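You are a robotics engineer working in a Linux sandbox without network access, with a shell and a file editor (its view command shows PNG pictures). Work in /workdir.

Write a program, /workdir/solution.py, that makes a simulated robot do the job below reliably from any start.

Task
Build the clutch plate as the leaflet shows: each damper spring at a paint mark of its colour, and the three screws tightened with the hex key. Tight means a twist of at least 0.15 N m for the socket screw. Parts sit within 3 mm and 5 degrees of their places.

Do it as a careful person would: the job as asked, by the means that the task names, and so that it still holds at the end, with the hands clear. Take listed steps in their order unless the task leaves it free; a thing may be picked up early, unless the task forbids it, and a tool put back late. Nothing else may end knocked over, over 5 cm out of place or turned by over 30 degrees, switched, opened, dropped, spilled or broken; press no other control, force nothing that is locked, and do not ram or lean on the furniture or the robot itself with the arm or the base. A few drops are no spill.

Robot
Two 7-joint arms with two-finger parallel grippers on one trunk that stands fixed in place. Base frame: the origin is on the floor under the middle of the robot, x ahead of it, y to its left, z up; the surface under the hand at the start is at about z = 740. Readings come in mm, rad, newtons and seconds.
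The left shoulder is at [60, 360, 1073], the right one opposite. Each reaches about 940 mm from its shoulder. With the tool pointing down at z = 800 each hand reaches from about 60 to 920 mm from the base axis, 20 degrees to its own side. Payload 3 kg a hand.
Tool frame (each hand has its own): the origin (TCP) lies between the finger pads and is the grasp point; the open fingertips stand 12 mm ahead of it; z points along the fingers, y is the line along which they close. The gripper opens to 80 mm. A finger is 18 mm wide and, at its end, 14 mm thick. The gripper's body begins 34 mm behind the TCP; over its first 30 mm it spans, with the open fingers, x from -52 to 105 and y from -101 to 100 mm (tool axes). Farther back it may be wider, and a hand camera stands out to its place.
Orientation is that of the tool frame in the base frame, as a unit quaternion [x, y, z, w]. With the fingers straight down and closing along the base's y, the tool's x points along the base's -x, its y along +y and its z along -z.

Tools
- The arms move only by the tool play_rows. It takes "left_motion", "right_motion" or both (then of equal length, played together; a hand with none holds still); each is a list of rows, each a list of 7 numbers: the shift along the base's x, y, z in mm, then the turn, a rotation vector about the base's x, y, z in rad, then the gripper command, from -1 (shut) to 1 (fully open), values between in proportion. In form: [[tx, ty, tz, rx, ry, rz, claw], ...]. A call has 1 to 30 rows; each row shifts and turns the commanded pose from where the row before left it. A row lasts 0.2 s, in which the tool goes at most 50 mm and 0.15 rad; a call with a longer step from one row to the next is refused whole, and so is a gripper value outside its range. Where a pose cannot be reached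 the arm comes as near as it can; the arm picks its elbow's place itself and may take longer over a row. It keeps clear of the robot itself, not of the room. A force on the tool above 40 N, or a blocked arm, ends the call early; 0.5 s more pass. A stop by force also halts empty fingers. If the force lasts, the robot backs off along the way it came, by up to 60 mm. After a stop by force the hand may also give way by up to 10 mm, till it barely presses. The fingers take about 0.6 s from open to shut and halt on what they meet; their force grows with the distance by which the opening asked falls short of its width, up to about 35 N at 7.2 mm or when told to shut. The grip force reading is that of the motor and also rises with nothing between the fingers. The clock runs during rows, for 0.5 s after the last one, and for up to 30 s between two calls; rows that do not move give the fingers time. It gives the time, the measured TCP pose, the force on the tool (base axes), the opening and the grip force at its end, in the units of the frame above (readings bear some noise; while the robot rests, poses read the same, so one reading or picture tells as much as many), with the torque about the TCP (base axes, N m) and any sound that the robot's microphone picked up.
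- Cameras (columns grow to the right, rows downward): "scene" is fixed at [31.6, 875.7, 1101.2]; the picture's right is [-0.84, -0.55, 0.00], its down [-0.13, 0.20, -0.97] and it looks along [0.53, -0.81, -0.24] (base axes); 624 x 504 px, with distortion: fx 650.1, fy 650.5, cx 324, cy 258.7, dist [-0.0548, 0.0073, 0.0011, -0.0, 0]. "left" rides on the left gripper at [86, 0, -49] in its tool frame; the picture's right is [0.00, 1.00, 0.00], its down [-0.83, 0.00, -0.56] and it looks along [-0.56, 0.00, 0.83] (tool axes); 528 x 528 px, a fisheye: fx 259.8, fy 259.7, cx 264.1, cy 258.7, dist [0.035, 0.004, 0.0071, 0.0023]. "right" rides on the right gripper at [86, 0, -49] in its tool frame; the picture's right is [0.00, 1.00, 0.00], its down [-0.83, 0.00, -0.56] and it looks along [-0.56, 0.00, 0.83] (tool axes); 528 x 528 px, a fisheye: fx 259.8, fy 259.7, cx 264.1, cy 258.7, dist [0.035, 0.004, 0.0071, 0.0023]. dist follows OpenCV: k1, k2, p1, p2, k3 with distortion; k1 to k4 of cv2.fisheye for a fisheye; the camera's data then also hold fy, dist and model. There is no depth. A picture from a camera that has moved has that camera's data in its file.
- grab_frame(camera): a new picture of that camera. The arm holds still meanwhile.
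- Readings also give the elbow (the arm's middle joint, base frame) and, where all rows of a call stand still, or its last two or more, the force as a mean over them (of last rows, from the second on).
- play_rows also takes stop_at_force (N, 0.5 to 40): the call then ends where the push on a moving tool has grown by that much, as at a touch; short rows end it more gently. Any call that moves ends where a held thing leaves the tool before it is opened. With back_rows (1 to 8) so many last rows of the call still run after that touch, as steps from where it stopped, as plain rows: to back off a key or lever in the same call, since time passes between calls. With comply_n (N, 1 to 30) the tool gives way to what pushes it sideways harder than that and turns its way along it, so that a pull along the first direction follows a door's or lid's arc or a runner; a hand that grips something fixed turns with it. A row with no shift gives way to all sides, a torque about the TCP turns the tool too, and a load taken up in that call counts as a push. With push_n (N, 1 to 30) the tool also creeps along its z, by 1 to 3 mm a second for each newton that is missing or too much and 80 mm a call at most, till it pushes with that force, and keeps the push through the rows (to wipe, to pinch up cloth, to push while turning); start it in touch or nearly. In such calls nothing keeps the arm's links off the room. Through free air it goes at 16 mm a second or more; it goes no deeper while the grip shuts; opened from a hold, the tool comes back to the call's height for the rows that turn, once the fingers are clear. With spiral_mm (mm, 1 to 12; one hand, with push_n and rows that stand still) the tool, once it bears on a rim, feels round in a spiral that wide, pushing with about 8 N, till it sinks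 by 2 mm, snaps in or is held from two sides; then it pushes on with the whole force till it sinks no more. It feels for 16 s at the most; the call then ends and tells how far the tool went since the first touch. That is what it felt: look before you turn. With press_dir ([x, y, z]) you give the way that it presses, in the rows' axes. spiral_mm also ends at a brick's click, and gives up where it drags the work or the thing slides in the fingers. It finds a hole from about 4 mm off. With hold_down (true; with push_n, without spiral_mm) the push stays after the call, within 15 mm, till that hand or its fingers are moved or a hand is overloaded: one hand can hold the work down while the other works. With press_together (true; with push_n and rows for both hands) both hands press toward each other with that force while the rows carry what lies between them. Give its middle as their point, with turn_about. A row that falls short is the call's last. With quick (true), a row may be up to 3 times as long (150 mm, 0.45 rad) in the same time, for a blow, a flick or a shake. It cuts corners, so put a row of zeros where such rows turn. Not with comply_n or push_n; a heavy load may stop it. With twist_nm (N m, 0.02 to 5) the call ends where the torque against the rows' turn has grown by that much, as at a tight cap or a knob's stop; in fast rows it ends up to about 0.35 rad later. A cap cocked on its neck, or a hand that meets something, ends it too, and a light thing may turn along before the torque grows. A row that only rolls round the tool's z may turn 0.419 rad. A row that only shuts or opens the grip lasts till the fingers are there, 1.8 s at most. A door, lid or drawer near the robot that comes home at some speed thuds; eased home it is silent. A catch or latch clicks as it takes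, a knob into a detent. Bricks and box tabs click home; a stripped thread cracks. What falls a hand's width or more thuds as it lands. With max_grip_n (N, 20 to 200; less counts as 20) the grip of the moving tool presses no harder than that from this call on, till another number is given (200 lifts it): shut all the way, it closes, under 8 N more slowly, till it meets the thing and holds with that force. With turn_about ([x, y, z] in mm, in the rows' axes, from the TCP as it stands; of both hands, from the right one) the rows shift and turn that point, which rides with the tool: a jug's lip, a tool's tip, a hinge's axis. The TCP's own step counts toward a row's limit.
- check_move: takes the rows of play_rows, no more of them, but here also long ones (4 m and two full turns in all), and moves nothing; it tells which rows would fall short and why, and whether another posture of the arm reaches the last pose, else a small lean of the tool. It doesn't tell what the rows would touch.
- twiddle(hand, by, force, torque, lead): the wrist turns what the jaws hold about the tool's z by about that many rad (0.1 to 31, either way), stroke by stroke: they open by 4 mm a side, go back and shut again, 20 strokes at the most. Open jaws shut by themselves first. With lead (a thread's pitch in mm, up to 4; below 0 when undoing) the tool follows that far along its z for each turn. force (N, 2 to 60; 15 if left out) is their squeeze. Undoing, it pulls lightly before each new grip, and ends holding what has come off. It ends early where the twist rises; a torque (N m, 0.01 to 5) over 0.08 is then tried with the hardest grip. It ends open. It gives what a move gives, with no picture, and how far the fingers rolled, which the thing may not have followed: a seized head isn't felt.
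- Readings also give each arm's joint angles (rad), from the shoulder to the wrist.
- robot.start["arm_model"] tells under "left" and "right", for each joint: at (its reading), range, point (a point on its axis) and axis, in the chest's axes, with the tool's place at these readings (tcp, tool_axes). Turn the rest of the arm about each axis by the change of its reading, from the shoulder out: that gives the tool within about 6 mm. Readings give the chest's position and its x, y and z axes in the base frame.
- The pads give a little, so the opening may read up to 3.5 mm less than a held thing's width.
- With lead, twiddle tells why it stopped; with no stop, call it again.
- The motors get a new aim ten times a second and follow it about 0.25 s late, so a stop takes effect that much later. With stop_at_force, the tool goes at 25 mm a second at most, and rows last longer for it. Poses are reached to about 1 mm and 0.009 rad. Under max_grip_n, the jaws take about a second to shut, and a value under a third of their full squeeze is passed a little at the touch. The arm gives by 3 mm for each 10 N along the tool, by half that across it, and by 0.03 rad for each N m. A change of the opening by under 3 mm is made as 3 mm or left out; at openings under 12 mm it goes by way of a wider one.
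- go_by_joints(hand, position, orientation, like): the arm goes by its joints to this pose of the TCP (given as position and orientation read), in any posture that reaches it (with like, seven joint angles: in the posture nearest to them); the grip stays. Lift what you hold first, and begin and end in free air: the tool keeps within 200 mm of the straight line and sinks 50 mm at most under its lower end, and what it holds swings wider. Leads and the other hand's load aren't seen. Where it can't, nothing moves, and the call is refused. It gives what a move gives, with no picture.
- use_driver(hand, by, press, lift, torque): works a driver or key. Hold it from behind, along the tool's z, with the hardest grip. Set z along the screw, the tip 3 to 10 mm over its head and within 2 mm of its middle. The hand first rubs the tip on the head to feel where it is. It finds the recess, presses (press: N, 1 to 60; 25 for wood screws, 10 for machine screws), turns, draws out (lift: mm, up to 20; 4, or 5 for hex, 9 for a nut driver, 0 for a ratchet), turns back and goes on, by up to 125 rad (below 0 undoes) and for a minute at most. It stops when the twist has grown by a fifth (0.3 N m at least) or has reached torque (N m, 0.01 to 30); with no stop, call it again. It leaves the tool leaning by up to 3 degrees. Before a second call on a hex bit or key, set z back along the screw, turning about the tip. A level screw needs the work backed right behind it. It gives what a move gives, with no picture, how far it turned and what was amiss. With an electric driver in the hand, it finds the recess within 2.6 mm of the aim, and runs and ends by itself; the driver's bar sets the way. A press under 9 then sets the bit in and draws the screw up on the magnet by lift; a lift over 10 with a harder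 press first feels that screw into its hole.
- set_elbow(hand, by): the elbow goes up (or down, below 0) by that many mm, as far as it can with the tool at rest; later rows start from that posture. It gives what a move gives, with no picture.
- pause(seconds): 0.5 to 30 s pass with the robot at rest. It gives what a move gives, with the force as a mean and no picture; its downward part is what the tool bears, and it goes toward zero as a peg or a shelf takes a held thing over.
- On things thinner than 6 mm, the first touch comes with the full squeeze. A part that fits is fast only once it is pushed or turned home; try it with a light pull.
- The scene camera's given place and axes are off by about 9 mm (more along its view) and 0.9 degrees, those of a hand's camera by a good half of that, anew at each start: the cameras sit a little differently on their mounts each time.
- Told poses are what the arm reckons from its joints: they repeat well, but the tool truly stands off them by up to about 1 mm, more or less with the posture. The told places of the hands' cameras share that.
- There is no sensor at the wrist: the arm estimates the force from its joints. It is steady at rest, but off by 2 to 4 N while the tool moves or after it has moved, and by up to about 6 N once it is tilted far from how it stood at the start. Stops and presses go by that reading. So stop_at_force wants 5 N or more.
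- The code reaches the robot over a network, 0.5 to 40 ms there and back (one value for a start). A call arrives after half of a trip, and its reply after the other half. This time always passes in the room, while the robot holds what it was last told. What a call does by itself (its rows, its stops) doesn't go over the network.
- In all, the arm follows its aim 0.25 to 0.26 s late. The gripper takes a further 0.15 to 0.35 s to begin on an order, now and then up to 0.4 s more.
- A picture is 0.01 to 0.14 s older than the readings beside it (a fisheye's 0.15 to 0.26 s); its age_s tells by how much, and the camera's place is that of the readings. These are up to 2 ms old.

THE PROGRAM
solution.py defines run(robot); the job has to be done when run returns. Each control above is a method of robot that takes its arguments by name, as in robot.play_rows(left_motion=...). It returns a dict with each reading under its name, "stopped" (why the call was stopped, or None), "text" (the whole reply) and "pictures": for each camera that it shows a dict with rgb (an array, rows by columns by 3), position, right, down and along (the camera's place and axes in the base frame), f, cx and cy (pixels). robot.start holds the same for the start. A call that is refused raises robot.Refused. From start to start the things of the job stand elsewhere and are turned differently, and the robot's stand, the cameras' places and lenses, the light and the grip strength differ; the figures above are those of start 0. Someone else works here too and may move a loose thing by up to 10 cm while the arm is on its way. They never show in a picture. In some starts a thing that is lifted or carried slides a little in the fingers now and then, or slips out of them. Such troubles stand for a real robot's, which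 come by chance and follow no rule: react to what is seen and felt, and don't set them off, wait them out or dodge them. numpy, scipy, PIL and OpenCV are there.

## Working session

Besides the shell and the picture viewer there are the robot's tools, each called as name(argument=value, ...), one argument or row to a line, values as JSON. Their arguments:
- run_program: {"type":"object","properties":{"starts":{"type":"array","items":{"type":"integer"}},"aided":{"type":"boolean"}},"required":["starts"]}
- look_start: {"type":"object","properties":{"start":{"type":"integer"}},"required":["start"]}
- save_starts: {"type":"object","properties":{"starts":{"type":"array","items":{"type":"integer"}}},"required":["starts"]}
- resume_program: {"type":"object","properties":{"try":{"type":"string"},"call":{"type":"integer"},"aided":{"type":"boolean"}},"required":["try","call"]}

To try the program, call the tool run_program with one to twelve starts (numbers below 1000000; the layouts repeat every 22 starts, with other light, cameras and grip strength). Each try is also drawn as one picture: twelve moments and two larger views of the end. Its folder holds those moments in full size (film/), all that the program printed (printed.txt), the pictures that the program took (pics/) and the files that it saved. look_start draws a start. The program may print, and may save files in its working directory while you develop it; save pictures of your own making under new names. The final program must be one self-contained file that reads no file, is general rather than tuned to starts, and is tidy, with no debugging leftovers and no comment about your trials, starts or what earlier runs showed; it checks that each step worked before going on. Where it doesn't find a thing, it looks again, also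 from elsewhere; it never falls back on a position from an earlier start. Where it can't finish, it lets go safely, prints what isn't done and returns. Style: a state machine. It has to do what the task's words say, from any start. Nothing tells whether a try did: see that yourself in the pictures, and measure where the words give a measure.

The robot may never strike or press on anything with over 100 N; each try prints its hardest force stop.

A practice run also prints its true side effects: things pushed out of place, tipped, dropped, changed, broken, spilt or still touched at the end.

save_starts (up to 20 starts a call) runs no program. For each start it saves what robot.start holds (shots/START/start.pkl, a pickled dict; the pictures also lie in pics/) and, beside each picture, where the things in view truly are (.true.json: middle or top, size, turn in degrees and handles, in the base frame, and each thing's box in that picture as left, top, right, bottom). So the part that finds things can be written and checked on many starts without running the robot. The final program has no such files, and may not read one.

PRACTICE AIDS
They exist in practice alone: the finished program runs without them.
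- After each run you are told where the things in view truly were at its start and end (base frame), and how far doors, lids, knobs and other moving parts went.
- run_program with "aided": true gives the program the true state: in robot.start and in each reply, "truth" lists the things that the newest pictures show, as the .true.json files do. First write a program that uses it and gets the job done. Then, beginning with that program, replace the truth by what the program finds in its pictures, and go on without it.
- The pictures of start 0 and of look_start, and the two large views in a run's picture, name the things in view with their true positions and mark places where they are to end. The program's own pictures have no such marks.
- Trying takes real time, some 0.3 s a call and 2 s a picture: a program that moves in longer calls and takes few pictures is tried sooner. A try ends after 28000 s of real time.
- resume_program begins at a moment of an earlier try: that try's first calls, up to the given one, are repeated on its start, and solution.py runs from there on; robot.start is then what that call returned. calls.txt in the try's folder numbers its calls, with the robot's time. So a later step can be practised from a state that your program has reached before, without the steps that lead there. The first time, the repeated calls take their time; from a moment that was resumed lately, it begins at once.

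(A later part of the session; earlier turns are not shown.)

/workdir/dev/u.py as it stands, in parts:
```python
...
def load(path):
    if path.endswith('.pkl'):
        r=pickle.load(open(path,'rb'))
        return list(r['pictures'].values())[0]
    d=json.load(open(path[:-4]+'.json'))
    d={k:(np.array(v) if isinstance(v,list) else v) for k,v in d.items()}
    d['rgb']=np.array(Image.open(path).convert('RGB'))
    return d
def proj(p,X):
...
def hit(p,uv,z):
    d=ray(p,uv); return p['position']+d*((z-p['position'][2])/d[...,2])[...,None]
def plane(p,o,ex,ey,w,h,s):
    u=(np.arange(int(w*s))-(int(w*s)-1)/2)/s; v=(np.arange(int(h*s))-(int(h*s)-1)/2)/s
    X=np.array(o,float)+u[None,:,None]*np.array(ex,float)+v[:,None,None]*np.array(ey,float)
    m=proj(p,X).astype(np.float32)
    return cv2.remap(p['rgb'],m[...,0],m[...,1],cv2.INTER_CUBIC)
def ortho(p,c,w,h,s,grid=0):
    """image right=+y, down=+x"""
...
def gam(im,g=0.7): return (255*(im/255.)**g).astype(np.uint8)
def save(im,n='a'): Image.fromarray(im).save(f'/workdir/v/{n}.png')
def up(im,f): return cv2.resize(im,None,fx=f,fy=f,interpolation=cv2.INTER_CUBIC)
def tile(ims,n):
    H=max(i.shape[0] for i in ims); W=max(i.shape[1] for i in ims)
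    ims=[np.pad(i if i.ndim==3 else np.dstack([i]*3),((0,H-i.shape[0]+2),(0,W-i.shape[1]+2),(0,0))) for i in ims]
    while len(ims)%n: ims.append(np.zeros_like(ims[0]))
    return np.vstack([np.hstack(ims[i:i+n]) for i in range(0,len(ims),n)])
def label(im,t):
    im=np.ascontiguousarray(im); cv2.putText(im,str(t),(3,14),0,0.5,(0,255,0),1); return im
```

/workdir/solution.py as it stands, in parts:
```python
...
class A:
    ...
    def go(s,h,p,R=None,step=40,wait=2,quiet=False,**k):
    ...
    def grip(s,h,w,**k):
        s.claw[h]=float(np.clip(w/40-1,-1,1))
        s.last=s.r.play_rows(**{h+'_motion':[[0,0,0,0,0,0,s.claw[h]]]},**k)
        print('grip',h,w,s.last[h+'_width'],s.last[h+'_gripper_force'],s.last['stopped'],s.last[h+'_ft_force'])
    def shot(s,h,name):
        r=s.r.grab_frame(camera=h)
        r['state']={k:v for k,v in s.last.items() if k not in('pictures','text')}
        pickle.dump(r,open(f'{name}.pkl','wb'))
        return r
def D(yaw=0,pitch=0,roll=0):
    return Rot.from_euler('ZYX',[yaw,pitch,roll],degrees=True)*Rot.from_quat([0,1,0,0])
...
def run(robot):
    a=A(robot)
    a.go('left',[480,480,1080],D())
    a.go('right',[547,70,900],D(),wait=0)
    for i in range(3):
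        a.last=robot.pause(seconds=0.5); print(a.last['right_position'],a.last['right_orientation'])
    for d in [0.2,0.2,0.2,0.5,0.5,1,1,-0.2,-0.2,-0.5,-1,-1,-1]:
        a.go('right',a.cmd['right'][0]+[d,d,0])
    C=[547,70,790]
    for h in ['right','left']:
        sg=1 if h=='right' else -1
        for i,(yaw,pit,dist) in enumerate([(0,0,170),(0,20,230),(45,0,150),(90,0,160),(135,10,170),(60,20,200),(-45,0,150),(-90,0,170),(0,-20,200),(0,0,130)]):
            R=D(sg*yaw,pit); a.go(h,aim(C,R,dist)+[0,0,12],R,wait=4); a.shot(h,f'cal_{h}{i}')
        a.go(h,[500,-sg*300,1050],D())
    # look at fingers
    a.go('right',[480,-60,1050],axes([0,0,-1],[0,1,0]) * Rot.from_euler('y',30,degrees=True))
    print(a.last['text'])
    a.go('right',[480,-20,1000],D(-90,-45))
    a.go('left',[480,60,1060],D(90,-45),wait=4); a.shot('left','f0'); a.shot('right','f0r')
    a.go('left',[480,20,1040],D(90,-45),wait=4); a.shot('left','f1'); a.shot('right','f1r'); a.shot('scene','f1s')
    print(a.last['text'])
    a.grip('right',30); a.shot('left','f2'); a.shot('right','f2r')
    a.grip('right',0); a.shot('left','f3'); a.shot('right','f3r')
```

```bash
cd /workdir; python3 - <<'EOF'
s=open('solution.py').read()
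i=s.index('    # look at fingers')
s=s[:i]+'''
    a.go('right',[480,-20,1000],D(90,-45))
    a.go('left',[480,60,1080],D(-90,-45),wait=4); a.shot('left','f0'); a.shot('right','f0r')
    a.go('left',[480,5,1025],D(-90,-45),wait=4); a.shot('left','f1'); a.shot('right','f1r'); a.shot('scene','f1s')
    print(a.last['text'])
    a.grip('right',30); a.shot('left','f2'); a.shot('right','f2r')
    a.grip('right',0); a.shot('left','f3'); a.shot('right','f3r')
    a.grip('right',80)
    a.go('left',[480,200,1080]); 
    a.go('right',[480,-60,1000],D(90,-90))
    a.go('left',[480,60,1000],D(-90,-90),wait=4); a.shot('left','f4'); a.shot('scene','f4s')
    print(a.last['text'])
    a.go('left',[480,150,1050]); 
    a.go('right',[480,-20,1000],D(90,-45))
    a.go('left',[400,60,1040],D(-50,-45),wait=4); a.shot('left','f5')
    a.go('left',[480,200,1080],D(0,-45))
    a.go('right',[480,-20,1000],D(90,0))
    a.go('left',[380,100,1040],D(-45,-45),wait=4); a.shot('left','f6')
'''
open('solution.py','w').write(s)
EOF
```

```text
(no output)
```

run_program(
  starts=[0],
)

```text
start 0: the program ran to its end; ended at 114 s after 88 calls; force stops 0; side effects: none; picture: runs/005_start0/film.png
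truly, at the start (base frame, mm): splined hub middle [607.0, 332.0, 768.0], turned -90.0 degrees; damper cover middle [611.0, -266.0, 759.0], turned -179.0 degrees; friction washer middle [473.0, -120.0, 761.0], turned -90.0 degrees; friction washer middle [473.0, -270.0, 761.0], turned -90.0 degrees; blue preload ring middle [473.0, -195.0, 761.0], turned -90.0 degrees; red damper spring middle [560.0, 445.0, 762.0], turned -109.0 degrees; yellow damper spring middle [421.0, 405.0, 762.0], turned -90.0 degrees; red damper spring middle [472.0, 310.0, 762.0], turned -180.0 degrees; yellow damper spring middle [421.0, 337.0, 762.0], turned -90.0 degrees; red damper spring middle [483.0, 269.0, 762.0], turned -90.0 degrees; yellow damper spring middle [421.0, 269.0, 762.0], turned -90.0 degrees; socket screw middle [359.0, -36.0, 750.0], turned 148.0 degrees; socket screw middle [405.0, -158.0, 763.0], turned -90.0 degrees; socket screw middle [357.0, -198.0, 750.0], turned -165.0 degrees; long hex key middle [403.0, -280.0, 810.0], turned -90.0 degrees; clutch plate leaflet middle [836.0, 15.0, 873.0], turned -94.0 degrees
truly, at the end (base frame, mm): splined hub middle [607.0, 332.0, 768.0], turned -90.0 degrees; damper cover middle [611.0, -266.0, 759.0], turned -179.0 degrees; friction washer middle [473.0, -120.0, 761.0], turned -90.0 degrees; friction washer middle [473.0, -270.0, 761.0], turned -90.0 degrees; blue preload ring middle [473.0, -195.0, 761.0], turned -90.0 degrees; red damper spring middle [560.0, 445.0, 762.0], turned -109.0 degrees; yellow damper spring middle [421.0, 405.0, 762.0], turned -90.0 degrees; red damper spring middle [472.0, 310.0, 762.0], turned -180.0 degrees; yellow damper spring middle [421.0, 337.0, 762.0], turned -90.0 degrees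; red damper spring middle [483.0, 269.0, 762.0], turned -90.0 degrees; yellow damper spring middle [421.0, 269.0, 762.0], turned -90.0 degrees; socket screw middle [359.0, -36.0, 750.0], turned 148.0 degrees; socket screw middle [405.0, -158.0, 763.0], turned -90.0 degrees; socket screw middle [357.0, -198.0, 750.0], turned -165.0 degrees; lined clutch disc middle [547.0, 70.0, 788.0], turned -90.0 degrees; clutch job board middle [535.0, 70.0, 761.0], turned -90.0 degrees
7, -1.873]
left_elbow: [121.0, 327.0, 1392.0]
right_position: [479.8, -19.9, 1001.1]
right_orientation: [0.655, -0.652, -0.27, -0.268]
right_ft_force: [0.1, 0.1, -0.9]
right_mean force: [0.21, -0.1, -0.83]
right_moment: [-0.02, -0.13, -0.14]
right_width: 80.1
right_gripper_force: 0.0
right_joint angles: [2.094, -0.401, -1.473, 2.452, 0.735, 0.386, -1.677]
right_elbow: [189.0, -419.0, 1367.1]
left joints allow a turn about the tool's z of: [1.745, -3.84]
chest position: [-0.2, 0.1, 1073.0]
chest axes: [[1.0, 0.0, 0.0], [0.0, 1.0, 0.0], [0.0, 0.0, 1.0]]
grip right 30 29.6 0.0 None [-0.7, 0.0, -0.9]
grip right 0 0.0 27.4 None [-0.8, -0.1, -0.9]
grip right 80 80.1 0.0 None [-0.7, -0.1, -0.9]
left [ 480  200 1080] [-0.7 -0.4  0.9] [-0.003  0.001 -0.002] None [0.9, -2.6, -1.1]
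right [ 480  -60 1000] [-1.  35.4  0.5] [-0.69 -0.01  0.  ] stopped in row 3 (right hand): the arm was blocked (forearm on something outside); the commanded pose is now the measured one [0.2, 0.6, -0.6]
left [ 480   60 1000] [-1.1 -1.   0.7] [ 0.001 -0.003 -0.005] None [0.6, -1.8, 1.2]
clock: 101.5
left_position: [478.9, 59.0, 1000.7]
left_orientation: [0.502, 0.498, -0.5, 0.499]
left_ft_force: [0.6, -1.8, 1.2]
left_mean force: [0.93, -2.02, 1.15]
left_moment: [0.1, -0.17, -0.17]
left_width: 80.1
left_gripper_force: 0.0
left_joint angles: [1.108, 0.232, -0.88, 2.487, 1.866, 1.604, -2.615]
left_elbow: [172.1, 276.9, 1368.1]
right_position: [479.0, -24.7, 1000.6]
right_orientation: [0.642, -0.637, -0.299, -0.304]
right_ft_force: [0.6, -0.1, -1.2]
right_mean force: [0.79, -0.07, -1.26]
right_moment: [0.11, -0.08, 0.03]
right_width: 80.1
right_gripper_force: 0.1
right_joint angles: [2.082, -0.503, -1.471, 2.477, 0.826, 0.337, -1.819]
right_elbow: [203.1, -446.1, 1354.0]
left joints allow a turn about the tool's z of: [1.047, -4.538]
chest position: [-0.2, 0.1, 1073.0]
chest axes: [[1.0, 0.0, 0.0], [0.0, 1.0, 0.0], [0.0, 0.0, 1.0]]
hardest press of base, trunk or arm so far: 40 N
stops so far: 1
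left [ 480  150 1050] [-1.4 -1.   0.8] [-0.    -0.002 -0.002] None [0.9, -1.3, 0.0]
right [ 480  -20 1000] [-0.4  0.1  0.3] [0.001 0.002 0.002] None [-0.7, 1.1, -1.2]
left [ 400   60 1040] [-0.8 -0.2  1.4] [-0.007 -0.002  0.001] None [0.7, -1.4, 0.0]
left [ 480  200 1080] [-1.3 -0.4  1.6] [-0.003 -0.003 -0.003] None [-0.7, -1.1, -0.8]
right [ 480  -20 1000] [-0.3  0.4  0. ] [ 0.     0.    -0.001] None [-0.9, 0.6, -1.9]
left [ 380  100 1040] [-1.7 -0.7  0.9] [-0.002 -0.004  0.003] None [0.2, -1.4, -0.1]
```

```bash
cd /workdir; cat $(ls -d runs/*/ | tail -1)printed.txt | cut -c1-150 | head -48
```

```text
left [ 480  480 1080] [ 0.1  0.1 -0.6] [0.    0.002 0.002] None [1.3, -1.1, -1.2]
right [547  70 900] [ 0.5 -0.2  0. ] [-0.004  0.     0.   ] None [-0.5, -1.8, -0.7]
[547.1, 70.2, 899.8] [0.0, 1.0, -0.001, -0.001]
[547.1, 70.2, 899.8] [0.0, 1.0, -0.001, 0.0]
[547.1, 70.2, 899.8] [0.0, 1.0, -0.001, 0.0]
right [547.2  70.2 900. ] [-0.1  0.  -0.2] [-0.002  0.     0.   ] None [-0.2, -1.2, -1.1]
right [547.4  70.4 900. ] [-0.3 -0.2 -0.2] [-0.002  0.     0.   ] None [-0.3, -1.2, -1.1]
right [547.6  70.6 900. ] [-0.5 -0.4 -0.2] [-0.002  0.002  0.   ] None [-0.3, -1.2, -1.1]
right [548.1  71.1 900. ] [-0.  -0.4 -0.3] [-0.002  0.002  0.   ] None [-0.6, -0.8, -0.9]
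right [548.6  71.6 900. ] [ 0.2 -0.3 -0.3] [-0.002  0.002  0.   ] None [-0.8, -0.8, -1.4]
right [549.6  72.6 900. ] [ 0.2 -0.1 -0.1] [-0.002  0.002  0.   ] None [0.1, -0.2, -1.4]
right [550.6  73.6 900. ] [-0.4  0.3 -0.1] [-0.002  0.002  0.   ] None [0.1, -0.1, -0.8]
right [550.4  73.4 900. ] [-0.2  0.4  0. ] [-0.002  0.     0.   ] None [0.0, -0.1, -0.8]
right [550.2  73.2 900. ] [ 0.   0.6 -0.1] [-0.002  0.     0.   ] None [0.0, 0.0, -0.9]
right [549.7  72.7 900. ] [ 0.4 -0.1  0. ] [-0.002  0.     0.   ] None [-0.3, 0.4, -1.3]
right [548.7  71.7 900. ] [ 0.2  0.2 -0.1] [-0.002  0.     0.   ] None [0.4, 0.1, -0.9]
right [547.7  70.7 900. ] [-0.3  0.2 -0.1] [-0.002  0.     0.   ] None [0.4, 0.1, -0.3]
right [546.7  69.7 900. ] [ 0.   0.6 -0.1] [-0.002  0.     0.   ] None [0.5, 0.0, -0.1]
right [538.   70.  893.9] [-0.1 -0.5 -0.2] [-0.002  0.002  0.   ] None [-0.6, -0.8, 0.1]
right [555.5  70.  949.7] [-0.3  0.3 -0.4] [0.    0.001 0.002] None [-2.1, 0.9, -1.1]
right [548.5  71.5 877.4] [-0.2 -0.1  0.4] [-0.    -0.004 -0.004] None [-0.3, 0.6, -1.4]
right [547.   66.6 885.6] [ 0.1 -0.1  0.3] [-0.004 -0.001  0.   ] None [-0.5, 1.5, -0.8]
right [542.   75.  894.1] [ 0.2  0.3 -0.3] [ 0.004  0.002 -0.003] None [-0.4, 0.9, -0.8]
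right [554.9  83.6 920.6] [ 0.3  0.7 -0.2] [-0.003 -0.    -0.001] None [-1.2, 0.7, -1.6]
right [548.5  68.5 877.4] [-0.5  0.  -0.5] [-0.001 -0.002  0.003] None [-1.1, 2.6, -0.2]
right [547.   79.  893.9] [-0.9  0.4 -0.6] [-0.001  0.001  0.001] None [-0.3, 0.8, -1.1]
right [482.8  70.  902.9] [-0.3 -0.3  0.7] [ 0.002  0.001 -0.002] None [0.4, 1.0, -1.7]
right [560.3  70.  860.8] [-0.6  0.1 -0.3] [0.002 0.002 0.004] None [0.2, 0.4, -0.3]
right [ 500 -300 1050] [-1.1  0.3  0.1] [0.002 0.002 0.004] None [-0.2, -0.4, -1.2]
left [538.   70.  893.9] [-0.7 -0.8  0.1] [0. 0. 0.] None [1.4, -0.2, -1.2]
left [555.5  70.  949.7] [-1.1 -0.7  0.1] [ 0.001 -0.003 -0.004] None [1.8, 2.0, 0.5]
left [548.5  68.5 877.4] [-0.7 -0.5  0.4] [-0.002 -0.004  0.001] None [0.5, -0.1, -1.2]
left [547.   73.4 885.6] [-1.3 -0.2 -0.1] [ 0.004 -0.001  0.006] None [1.4, -0.4, -1.7]
left [542.   65.  894.1] [-0.9 -0.5  0.5] [-0.005 -0.001  0.001] None [1.7, 0.3, -1.5]
left [554.9  56.4 920.6] [-0.9 -0.9 -0.1] [ 0.003 -0.003  0.   ] None [1.8, 1.0, -2.4]
left [548.5  71.5 877.4] [-1.2 -1.3 -0.6] [0.    0.004 0.   ] None [1.8, 0.4, -1.0]
left [547.   61.  893.9] [-1.3 -0.7 -0. ] [ 0.     0.    -0.001] None [1.7, -0.4, -0.2]
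left [482.8  70.  902.9] [-1.1 -0.4  1. ] [ 0.    -0.003 -0.002] None [0.8, -0.6, -1.3]
left [560.3  70.  860.8] [-1.1 -0.5  0.3] [-0.004  0.002  0.   ] None [1.2, 0.5, -1.1]
left [ 500  300 1050] [-0.8  0.2  0.6] [-0.004  0.002  0.   ] None [1.2, -0.6, -1.3]
right [ 480  -20 1000] [-0.1 -0.8  0.9] [-0.004  0.001  0.005] None [0.2, -0.2, -2.2]
left [ 480   60 1080] [-0.5 -0.6  0.7] [-0.003  0.001 -0.002] None [1.4, -0.5, 0.1]
left [ 480    5 1025] [-0.4 -0.5  0.6] [-0.004  0.    -0.   ] None [1.8, -0.8, -0.2]
clock: 91.3
left_position: [479.6, 4.5, 1025.6]
left_orientation: [0.653, 0.653, -0.272, 0.272]
left_ft_force: [1.8, -0.8, -0.2]
left_mean force: [1.71, -1.05, -0.47]
```

```bash
cd /workdir/dev; python3 -c "
from u import *
d='../runs/005_start0/'
save(gam(tile([load(d+f'{i}.pkl')['rgb'] for i in ['f1','f2','f3','f4','f5','f6','f1s','f4s','f3r']],3),0.7))
"; tail -22 ../runs/005_start0/calls.txt
```

```text
67 91.4 s grab_frame
68 91.4 s grab_frame
69 92.7 s play_rows
70 92.7 s grab_frame
71 92.7 s grab_frame
72 93.8 s play_rows
73 93.8 s grab_frame
74 93.9 s grab_frame
75 95.2 s play_rows
76 97.3 s play_rows
77 99.0 s play_rows
78 101.5 s play_rows
79 101.5 s grab_frame
80 101.5 s grab_frame
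81 103.0 s play_rows
82 104.2 s play_rows
83 107.1 s play_rows
84 107.1 s grab_frame
85 109.4 s play_rows
86 111.5 s play_rows
87 114.0 s play_rows
88 114.0 s grab_frame
```

View /workdir/v/a.png

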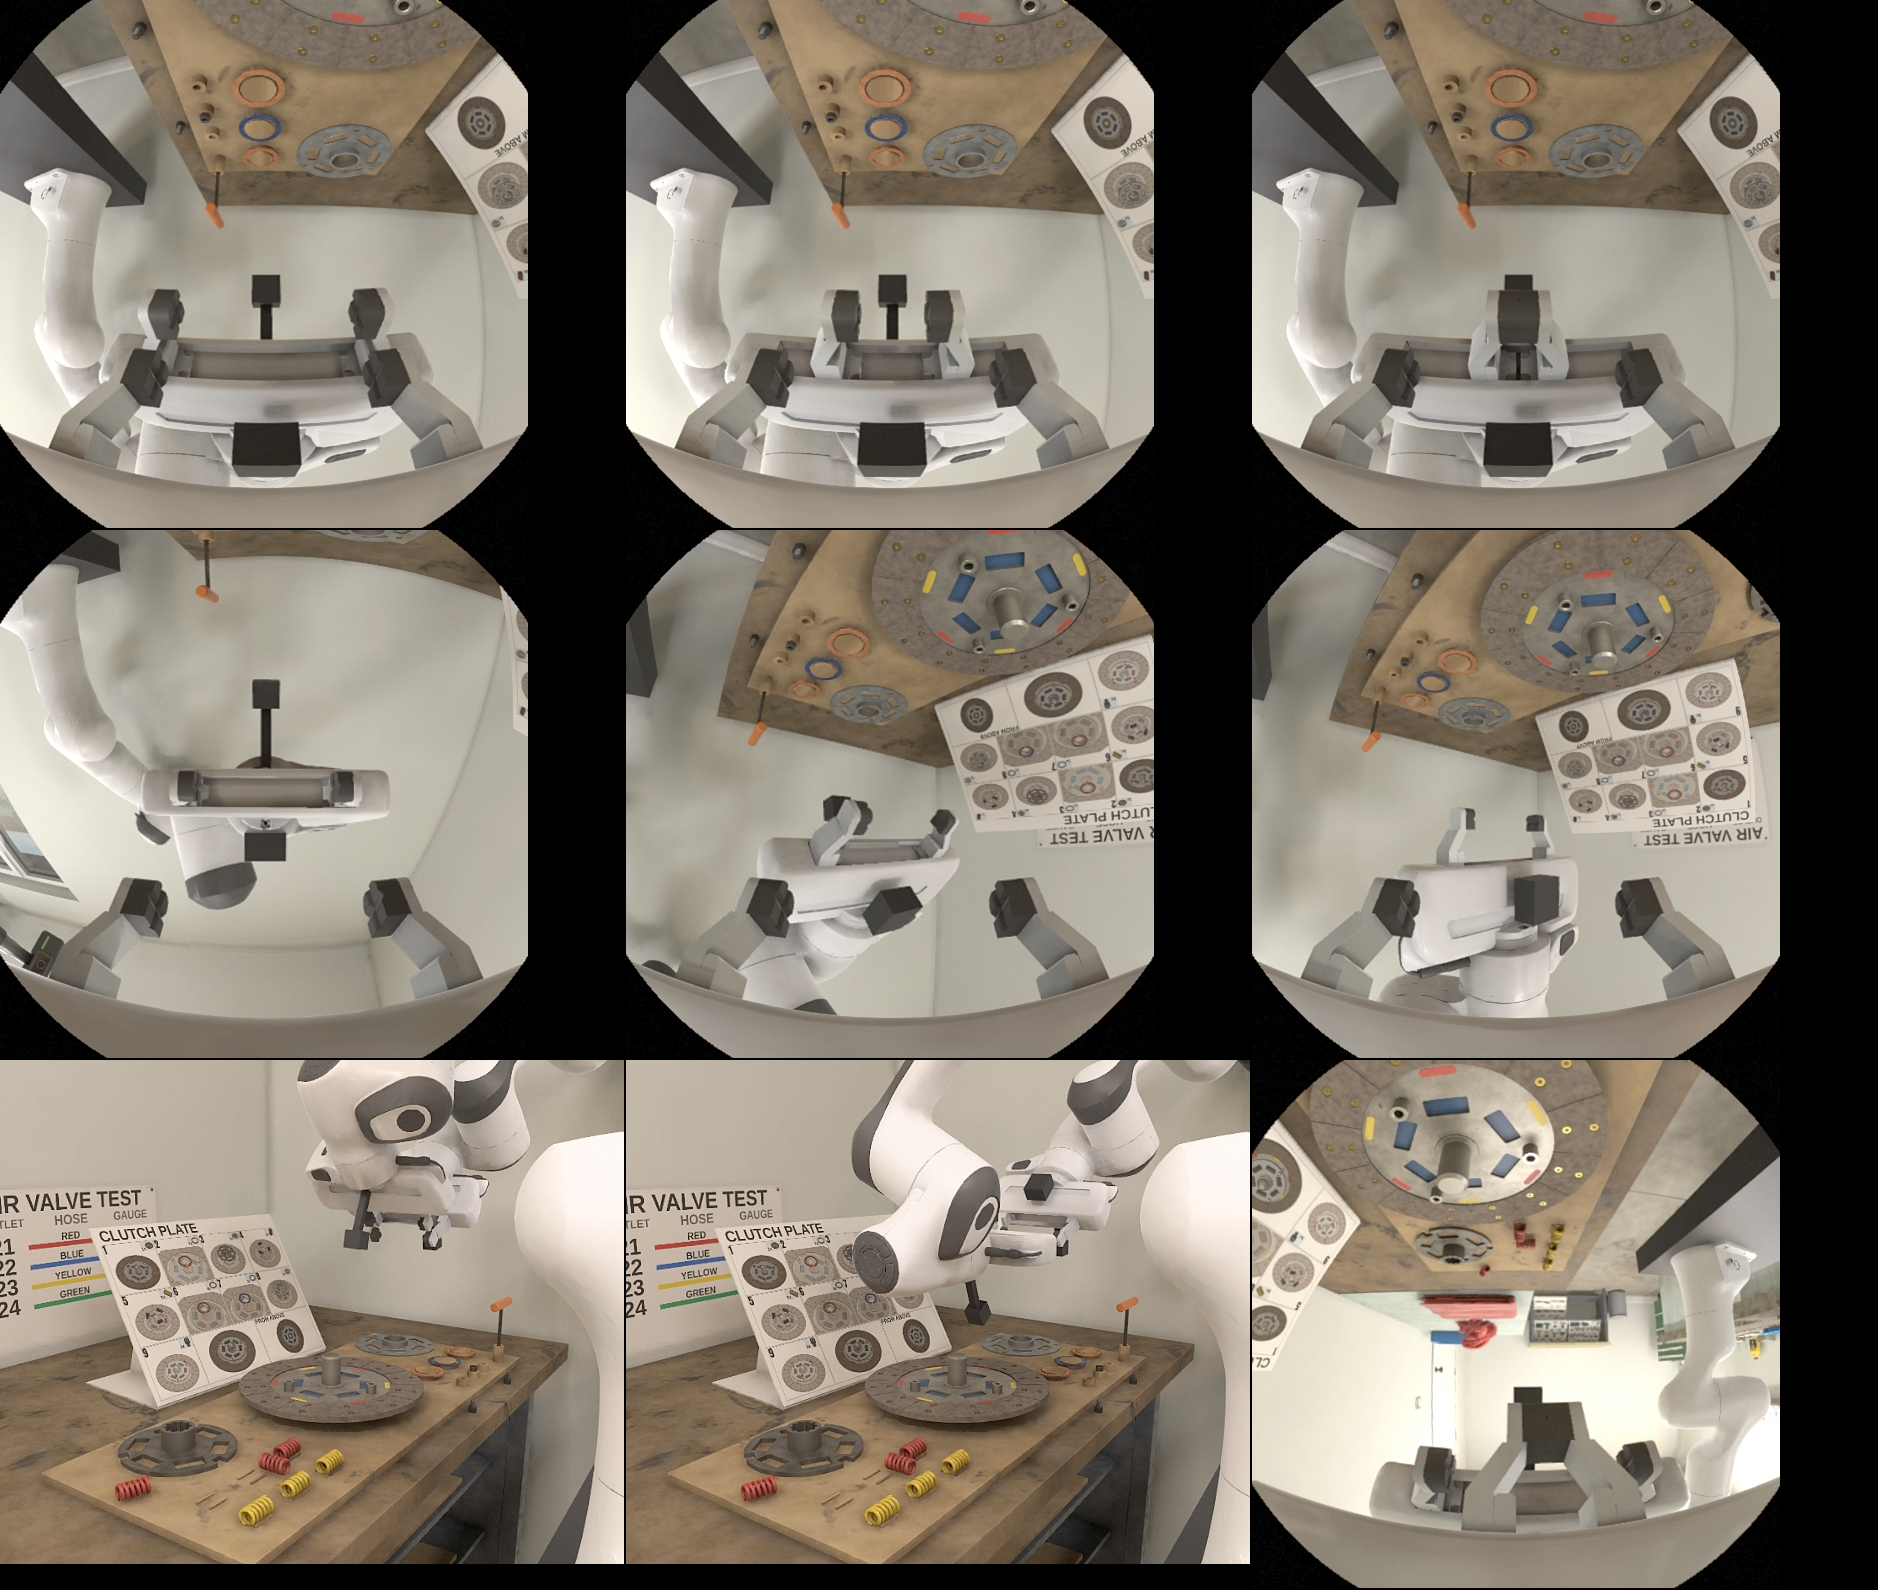

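View /workdir/runs/005_start0/film.png

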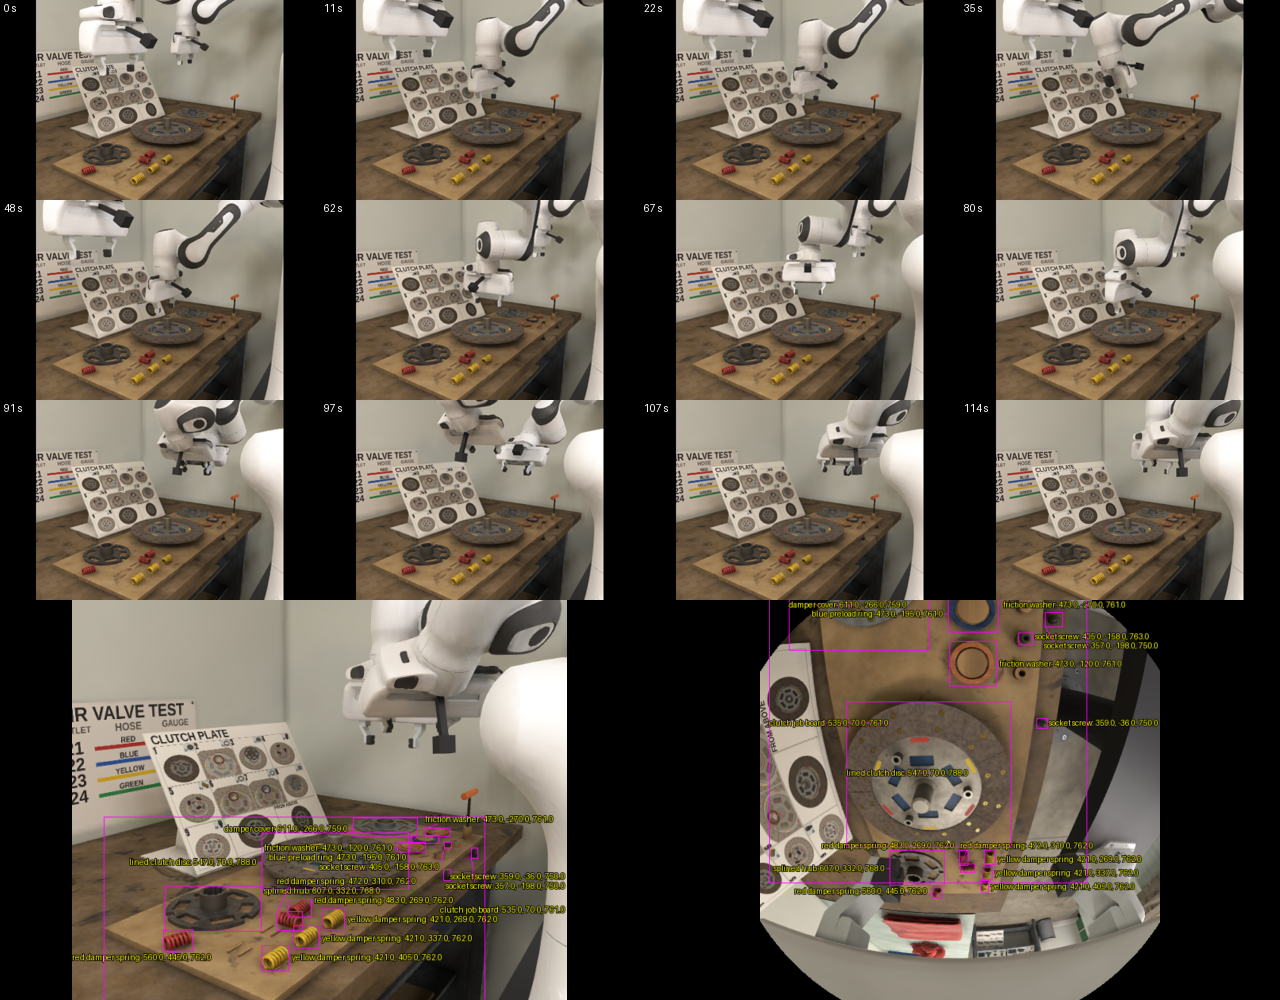

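```bash
cd /workdir/dev; python3 -c "
from u import *
d='../runs/005_start0/'
p=load(d+'f3r.pkl'); q=load(d+'f1.pkl'); r=load(d+'f2r.pkl'); s=load(d+'cal_right0.pkl'); t=load(d+'f2.pkl')
save(gam(tile([up(s['rgb'][325:425,120:220],6),up(r['rgb'][325:425,190:290],6),up(p['rgb'][325:425,215:315],6),up(q['rgb'][270:370,120:220],6),up(t['rgb'][270:370,190:290],6),up(q['rgb'][325:425,360:460],6)],3),0.45))
p=load('../runs/004_start0/key.pkl')
print('wall',hit(p,[[187,20],[190,100]],0), 'table',hit(p,[[37,143],[190,115],[400,125]],740),'board',hit(p,[[217,166],[400,178]],752))
"
```

```text
wall [[ 1.05848430e+01 -5.42277171e+02 -1.13686838e-13]
 [ 3.01082586e+02 -5.44952206e+02  0.00000000e+00]] table [[ 326.1051967  -521.15472954  740.        ]
 [ 325.60069899 -344.55483409  740.        ]
 [ 327.21119371 -159.59948671  740.        ]] board [[ 369.79852741 -321.52105247  752.        ]
 [ 374.58221422 -156.54438915  752.        ]]
```

View /workdir/v/a.png

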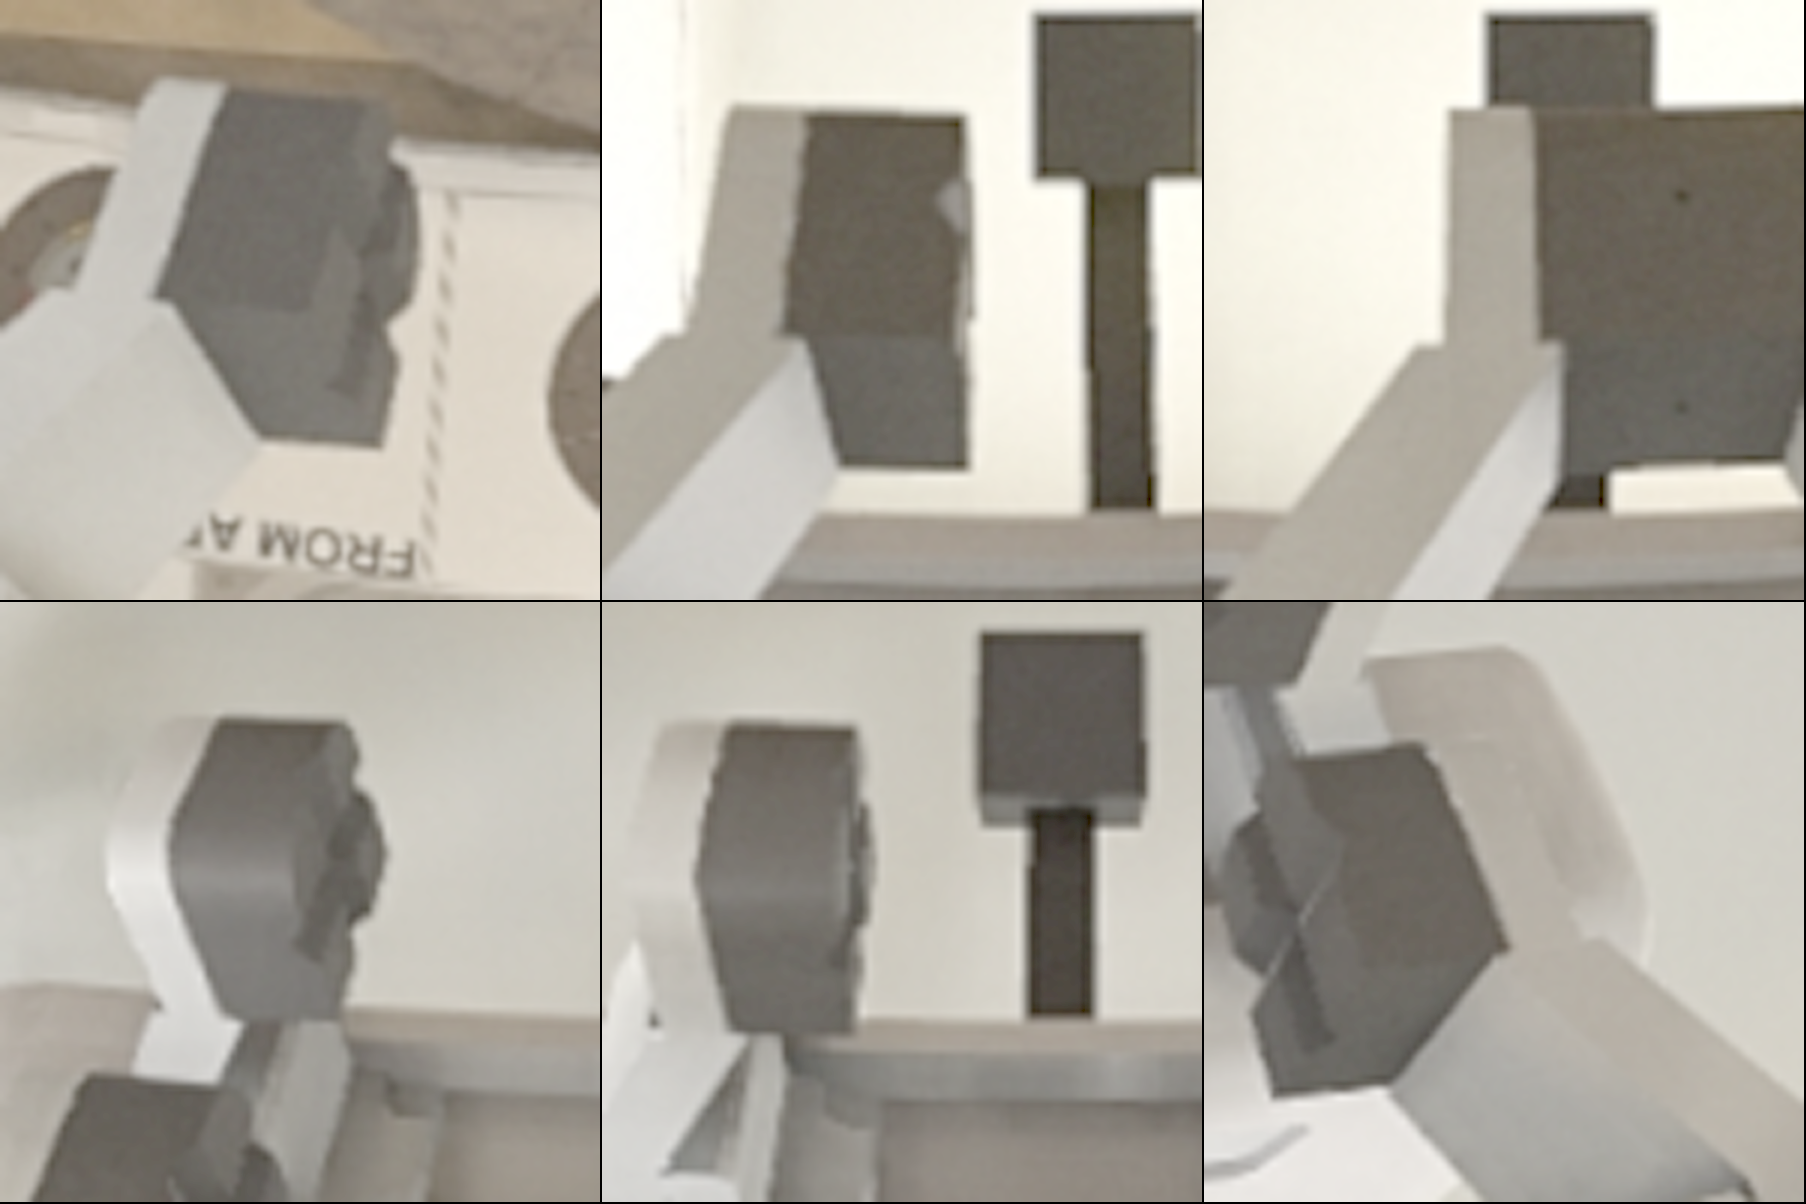

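```bash
cd /workdir/dev; cat > cal0.py <<'EOF'
from u import *
from scipy.optimize import least_squares
from scipy.spatial.transform import Rotation as Rot
from scipy import ndimage as ni
def corr(p,c):
    M=np.c_[p['right'],p['down'],p['along']]
    U,_,V=np.linalg.svd(M); M=U@V
    q=dict(p); q['position']=p['position']+M@c[:3]
    M=M@Rot.from_rotvec(c[3:]).as_matrix()
    q['right'],q['down'],q['along']=M.T
    return q
def marks(p,c):
    s=3; im=ortho(p,c,230,230,s).astype(float)
    R,G,B=im[...,0],im[...,1],im[...,2]
    sat=(R-B)/(R+G+B+10)
    m=sat>0.17
    lab,n=ni.label(m); out=[]
    for i in range(1,n+1):
        mk=lab==i; A=mk.sum()/s/s
        if 120<A<260:
            y,x=ni.center_of_mass(mk)
            X=np.array([c[0]+(y-(im.shape[0]-1)/2)/s,c[1]+(x-(im.shape[1]-1)/2)/s,c[2]])
            if 65<np.hypot(*(X[:2]-c[:2]))<100: out.append((X,A))
    return out
if __name__=='__main__':
  res={}
  for h in['right','left']:
    P=[load(f'../runs/005_start0/cal_{h}{i}.pkl') for i in range(10)]
    C=np.array([547,70,785.]); c=np.zeros(6)
    for it in range(3):
        obs=[]
        for i,p in enumerate(P):
            q=corr(p,c)
            for X,A in marks(q,C):
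                k=int(np.round((np.degrees(np.arctan2(X[1]-70,X[0]-547))-30)/60))%6
                obs.append((i,k,proj(q,X)))
        def f(v):
            Q=[corr(p,v[:6]) for p in P]; a=np.radians(30+60*np.arange(6))+v[10]
            X=np.c_[v[6]+v[9]*np.cos(a),v[7]+v[9]*np.sin(a),np.full(6,v[8])]
            return np.concatenate([proj(Q[i],X[k])-uv for i,k,uv in obs])
        r=least_squares(f,np.r_[c,C,82,0],loss='soft_l1',f_scale=0.5,x_scale=np.r_[1,1,1,.01,.01,.01,1,1,1,1,.01])
        c=r.x[:6]; C=r.x[6:9]
    print(h,len(obs),r.x.round(4),'rms',r.fun.std())
    e=r.fun.reshape(-1,2)
    for i in range(10):
        m=[j for j,o in enumerate(obs) if o[0]==i]; print(i,len(m),e[m].mean(0).round(2),e[m].std(0).round(2))
    res[h]=c
  pickle.dump(res,open('cal0.pkl','wb'))
EOF
python3 cal0.py
```

```text
right 48 [-1.013310e+01  8.749000e-01  3.973300e+00 -9.000000e-03  3.700000e-03
  5.400000e-03  5.461586e+02  6.962850e+01  7.781430e+02  8.531560e+01
 -2.000000e-03] rms 0.1905584225240776
0 5 [0.09 0.03] [0.09 0.05]
1 4 [0.01 0.04] [0.04 0.06]
2 5 [0.   0.14] [0.07 0.1 ]
3 6 [-0.14 -0.06] [0.18 0.26]
4 6 [0.05 0.14] [0.15 0.16]
5 5 [-0.09 -0.22] [0.05 0.05]
6 5 [-0.02 -0.03] [0.21 0.2 ]
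7 4 [-0.09  0.04] [0.15 0.17]
8 3 [ 0.5  -0.16] [0.14 0.11]
9 5 [-0.03  0.  ] [0.06 0.14]
left 51 [-2.192000e-01 -2.923900e+00  5.512400e+00 -2.600000e-03 -2.000000e-03
 -2.100000e-03  5.456393e+02  7.004110e+01  7.780995e+02  8.541490e+01
  3.900000e-03] rms 0.17348313929346482
0 5 [-0.24  0.21] [0.06 0.06]
1 5 [ 0.14 -0.12] [0.06 0.19]
2 5 [ 0.03 -0.07] [0.1  0.15]
3 4 [0.11 0.04] [0.13 0.09]
4 6 [-0.01 -0.01] [0.07 0.11]
5 5 [-0.06 -0.  ] [0.13 0.09]
6 6 [0.08 0.16] [0.12 0.15]
7 6 [-0.06 -0.07] [0.24 0.25]
8 4 [ 0.08 -0.06] [0.01 0.19]
9 5 [-0.04 -0.12] [0.1 0.1]
```

```bash
cd /workdir/dev; cat > m1.py <<'EOF'
from cal0 import *
cal=pickle.load(open('cal0.pkl','rb'))
def L(path,h='right'): return corr(load('../runs/'+path+'.pkl'),cal[h])
def circ(p,c,r,n=120):
    a=np.linspace(0,2*np.pi,n); return proj(p,np.c_[c[0]+r*np.cos(a),c[1]+r*np.sin(a),np.full(n,c[2])])
def view(p,c,half,f,items,g=0.6):
    u,v=np.round(proj(p,c)).astype(int); x0,y0=u-half,v-half
    im=np.pad(p['rgb'],((200,200),(200,200),(0,0)))[y0+200:y0+200+2*half,x0+200:x0+200+2*half]
    im=gam(up(im,f),g)
    for pts in items:
        for q in (pts-[x0,y0]+0.5)*f-0.5: 
            x,y=np.round(q).astype(int)
            if 0<=x<im.shape[1]-1 and 0<=y<im.shape[0]-1: im[y:y+2,x:x+2]=(0,255,0)
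    return im
EOF
python3 -c "
from m1 import *
C=np.array([546.2,69.6,778.1])
p=L('005_start0/cal_right9'); q=L('005_start0/cal_right2')
a=ortho(p,C,200,200,4.5,10)
# vertical plane through centre
b=plane(L('005_start0/cal_right8'),C+[0,0,20],[0,1,0],[0,0,-1],200,100,4.5); b[::45,::3]=(0,255,255); b[::3,::45]=(0,255,255)
c=plane(L('005_start0/f3r'),C+[0,0,20],[1,0,0],[0,0,-1],200,100,4.5); c[::45,::3]=(0,255,255); c[::3,::45]=(0,255,255)
save(gam(tile([a,np.vstack([b,c])],2),0.8))
"
```

```text
(no output)
```

View /workdir/v/a.png

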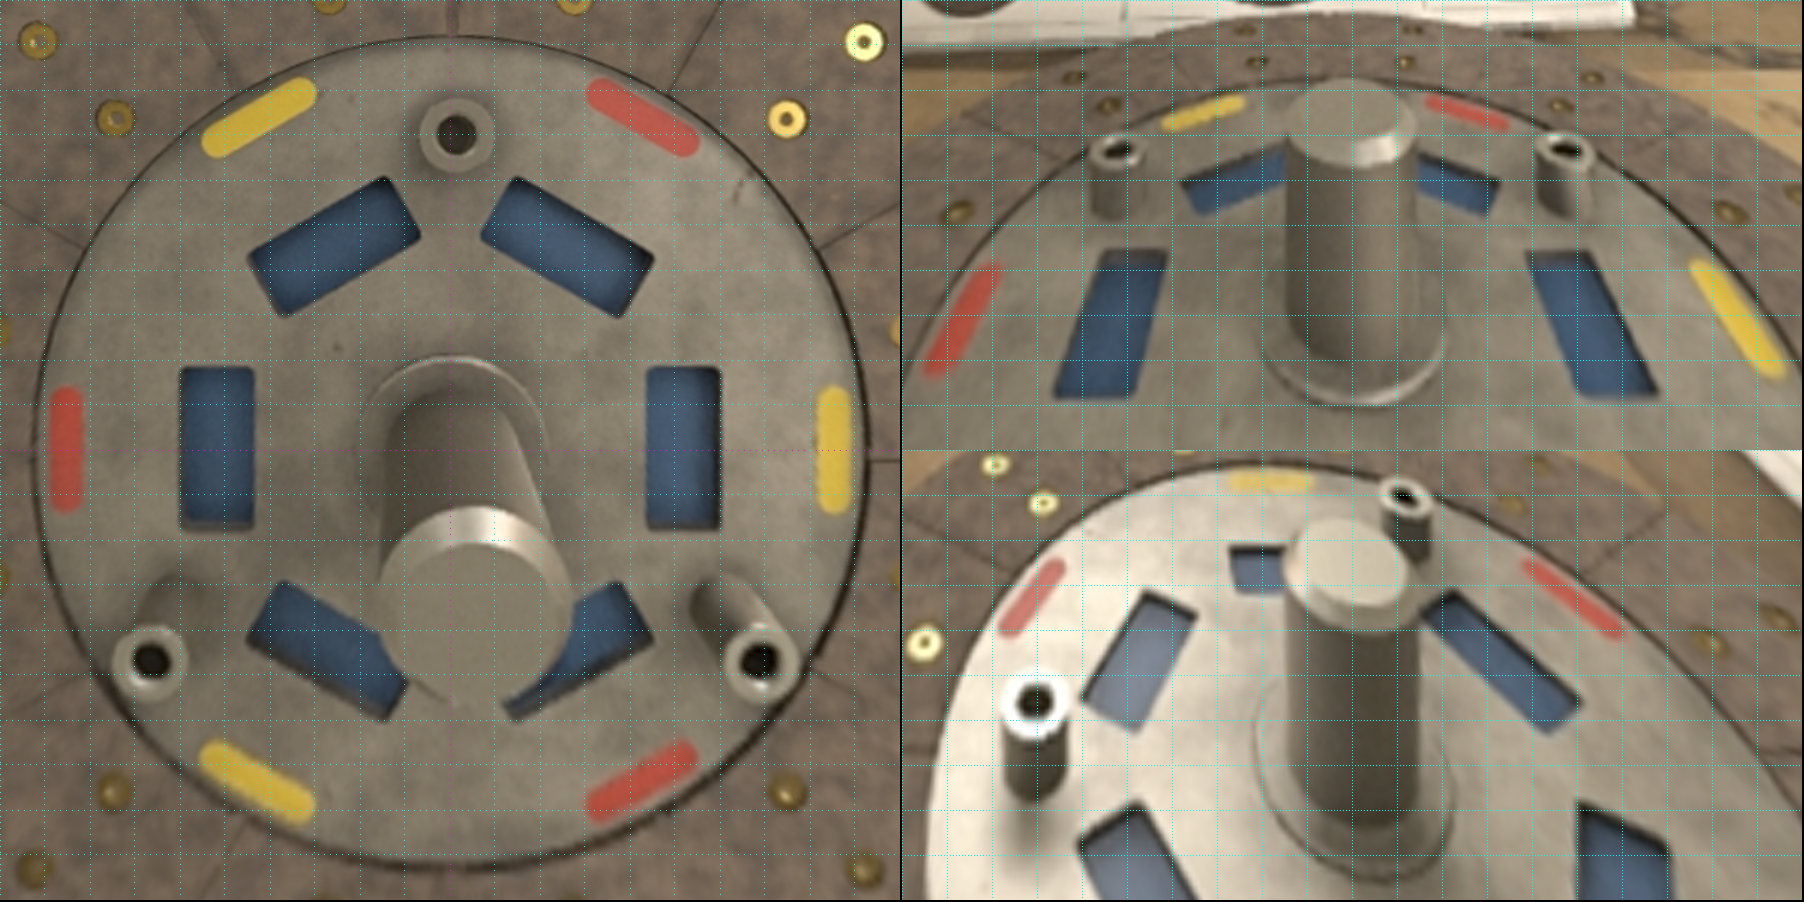

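```bash
cd /workdir/dev; python3 -c "
from m1 import *
C=np.array([546.2,69.6,778.1])
# triangulate post holes
P=[L(f'005_start0/cal_right{i}') for i in range(10)]
for k in range(3):
    a=np.radians(180+120*k); X=C+[70*np.cos(a),70*np.sin(a),16]
    for it in range(3):
        A=[];b=[]
        for p in P:
            im=ortho(p,X,16,16,6).astype(float).sum(2)
            m=im<im.min()+0.35*(np.median(im)-im.min()); lab,n=ni.label(m)
            i=lab.flat[im.argmin()]; mk=lab==i
            if not 30<mk.sum()/36<70: continue
            y,x=ni.center_of_mass(mk); Y=X+[(y-47.5)/6,(x-47.5)/6,0]
            d=Y-p['position']; d/=np.linalg.norm(d); M=np.eye(3)-np.outer(d,d); A.append(M); b.append(M@Y); dia=2*np.sqrt(mk.sum()/36/np.pi)
        X=np.linalg.lstsq(np.vstack(A),np.concatenate(b),rcond=None)[0]
    print((X-C).round(2),np.hypot(*(X-C)[:2]),len(A),dia)
a=ortho(L('004_start0/hub','left'),[606.5,332,758],170,170,5,10)
b=ortho(L('004_start0/cover'),[611,-266,755],170,170,5,10)
save(gam(tile([a,b],2),0.7))
p=L('004_start0/rings')
a=ortho(p,[440,-165,763],170,150,5,10)
def vp(p,c,w,h,s=5):
    d=np.array(c)-p['position']; d[2]=0; d/=np.linalg.norm(d)
    b=plane(p,c,[-d[1],d[0],0],[0,0,-1],w,h,s); b[::10*s,::3]=(0,255,255); b[::3,::10*s]=(0,255,255); return b
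save(gam(tile([a,np.vstack([vp(L('004_start0/springs','left'),[606.5,332,772],80,60),vp(L('005_start0/cal_left3','left'),[611,-266,772],80,40),vp(L('004_start0/screws2'),[405,-158,772],80,60)]),vp(L('005_start0/f1','left'),[403,-280,810],60,160)],3),0.7),'b')
"
```

```text
[-70.11   0.3   13.33] 70.10902679805751 10 7.420755373261929
[ 34.61 -60.32  13.56] 69.5394133725425 8 6.723094811029982
[34.99 60.86 13.17] 70.20364491651864 9 6.796344698570047
```

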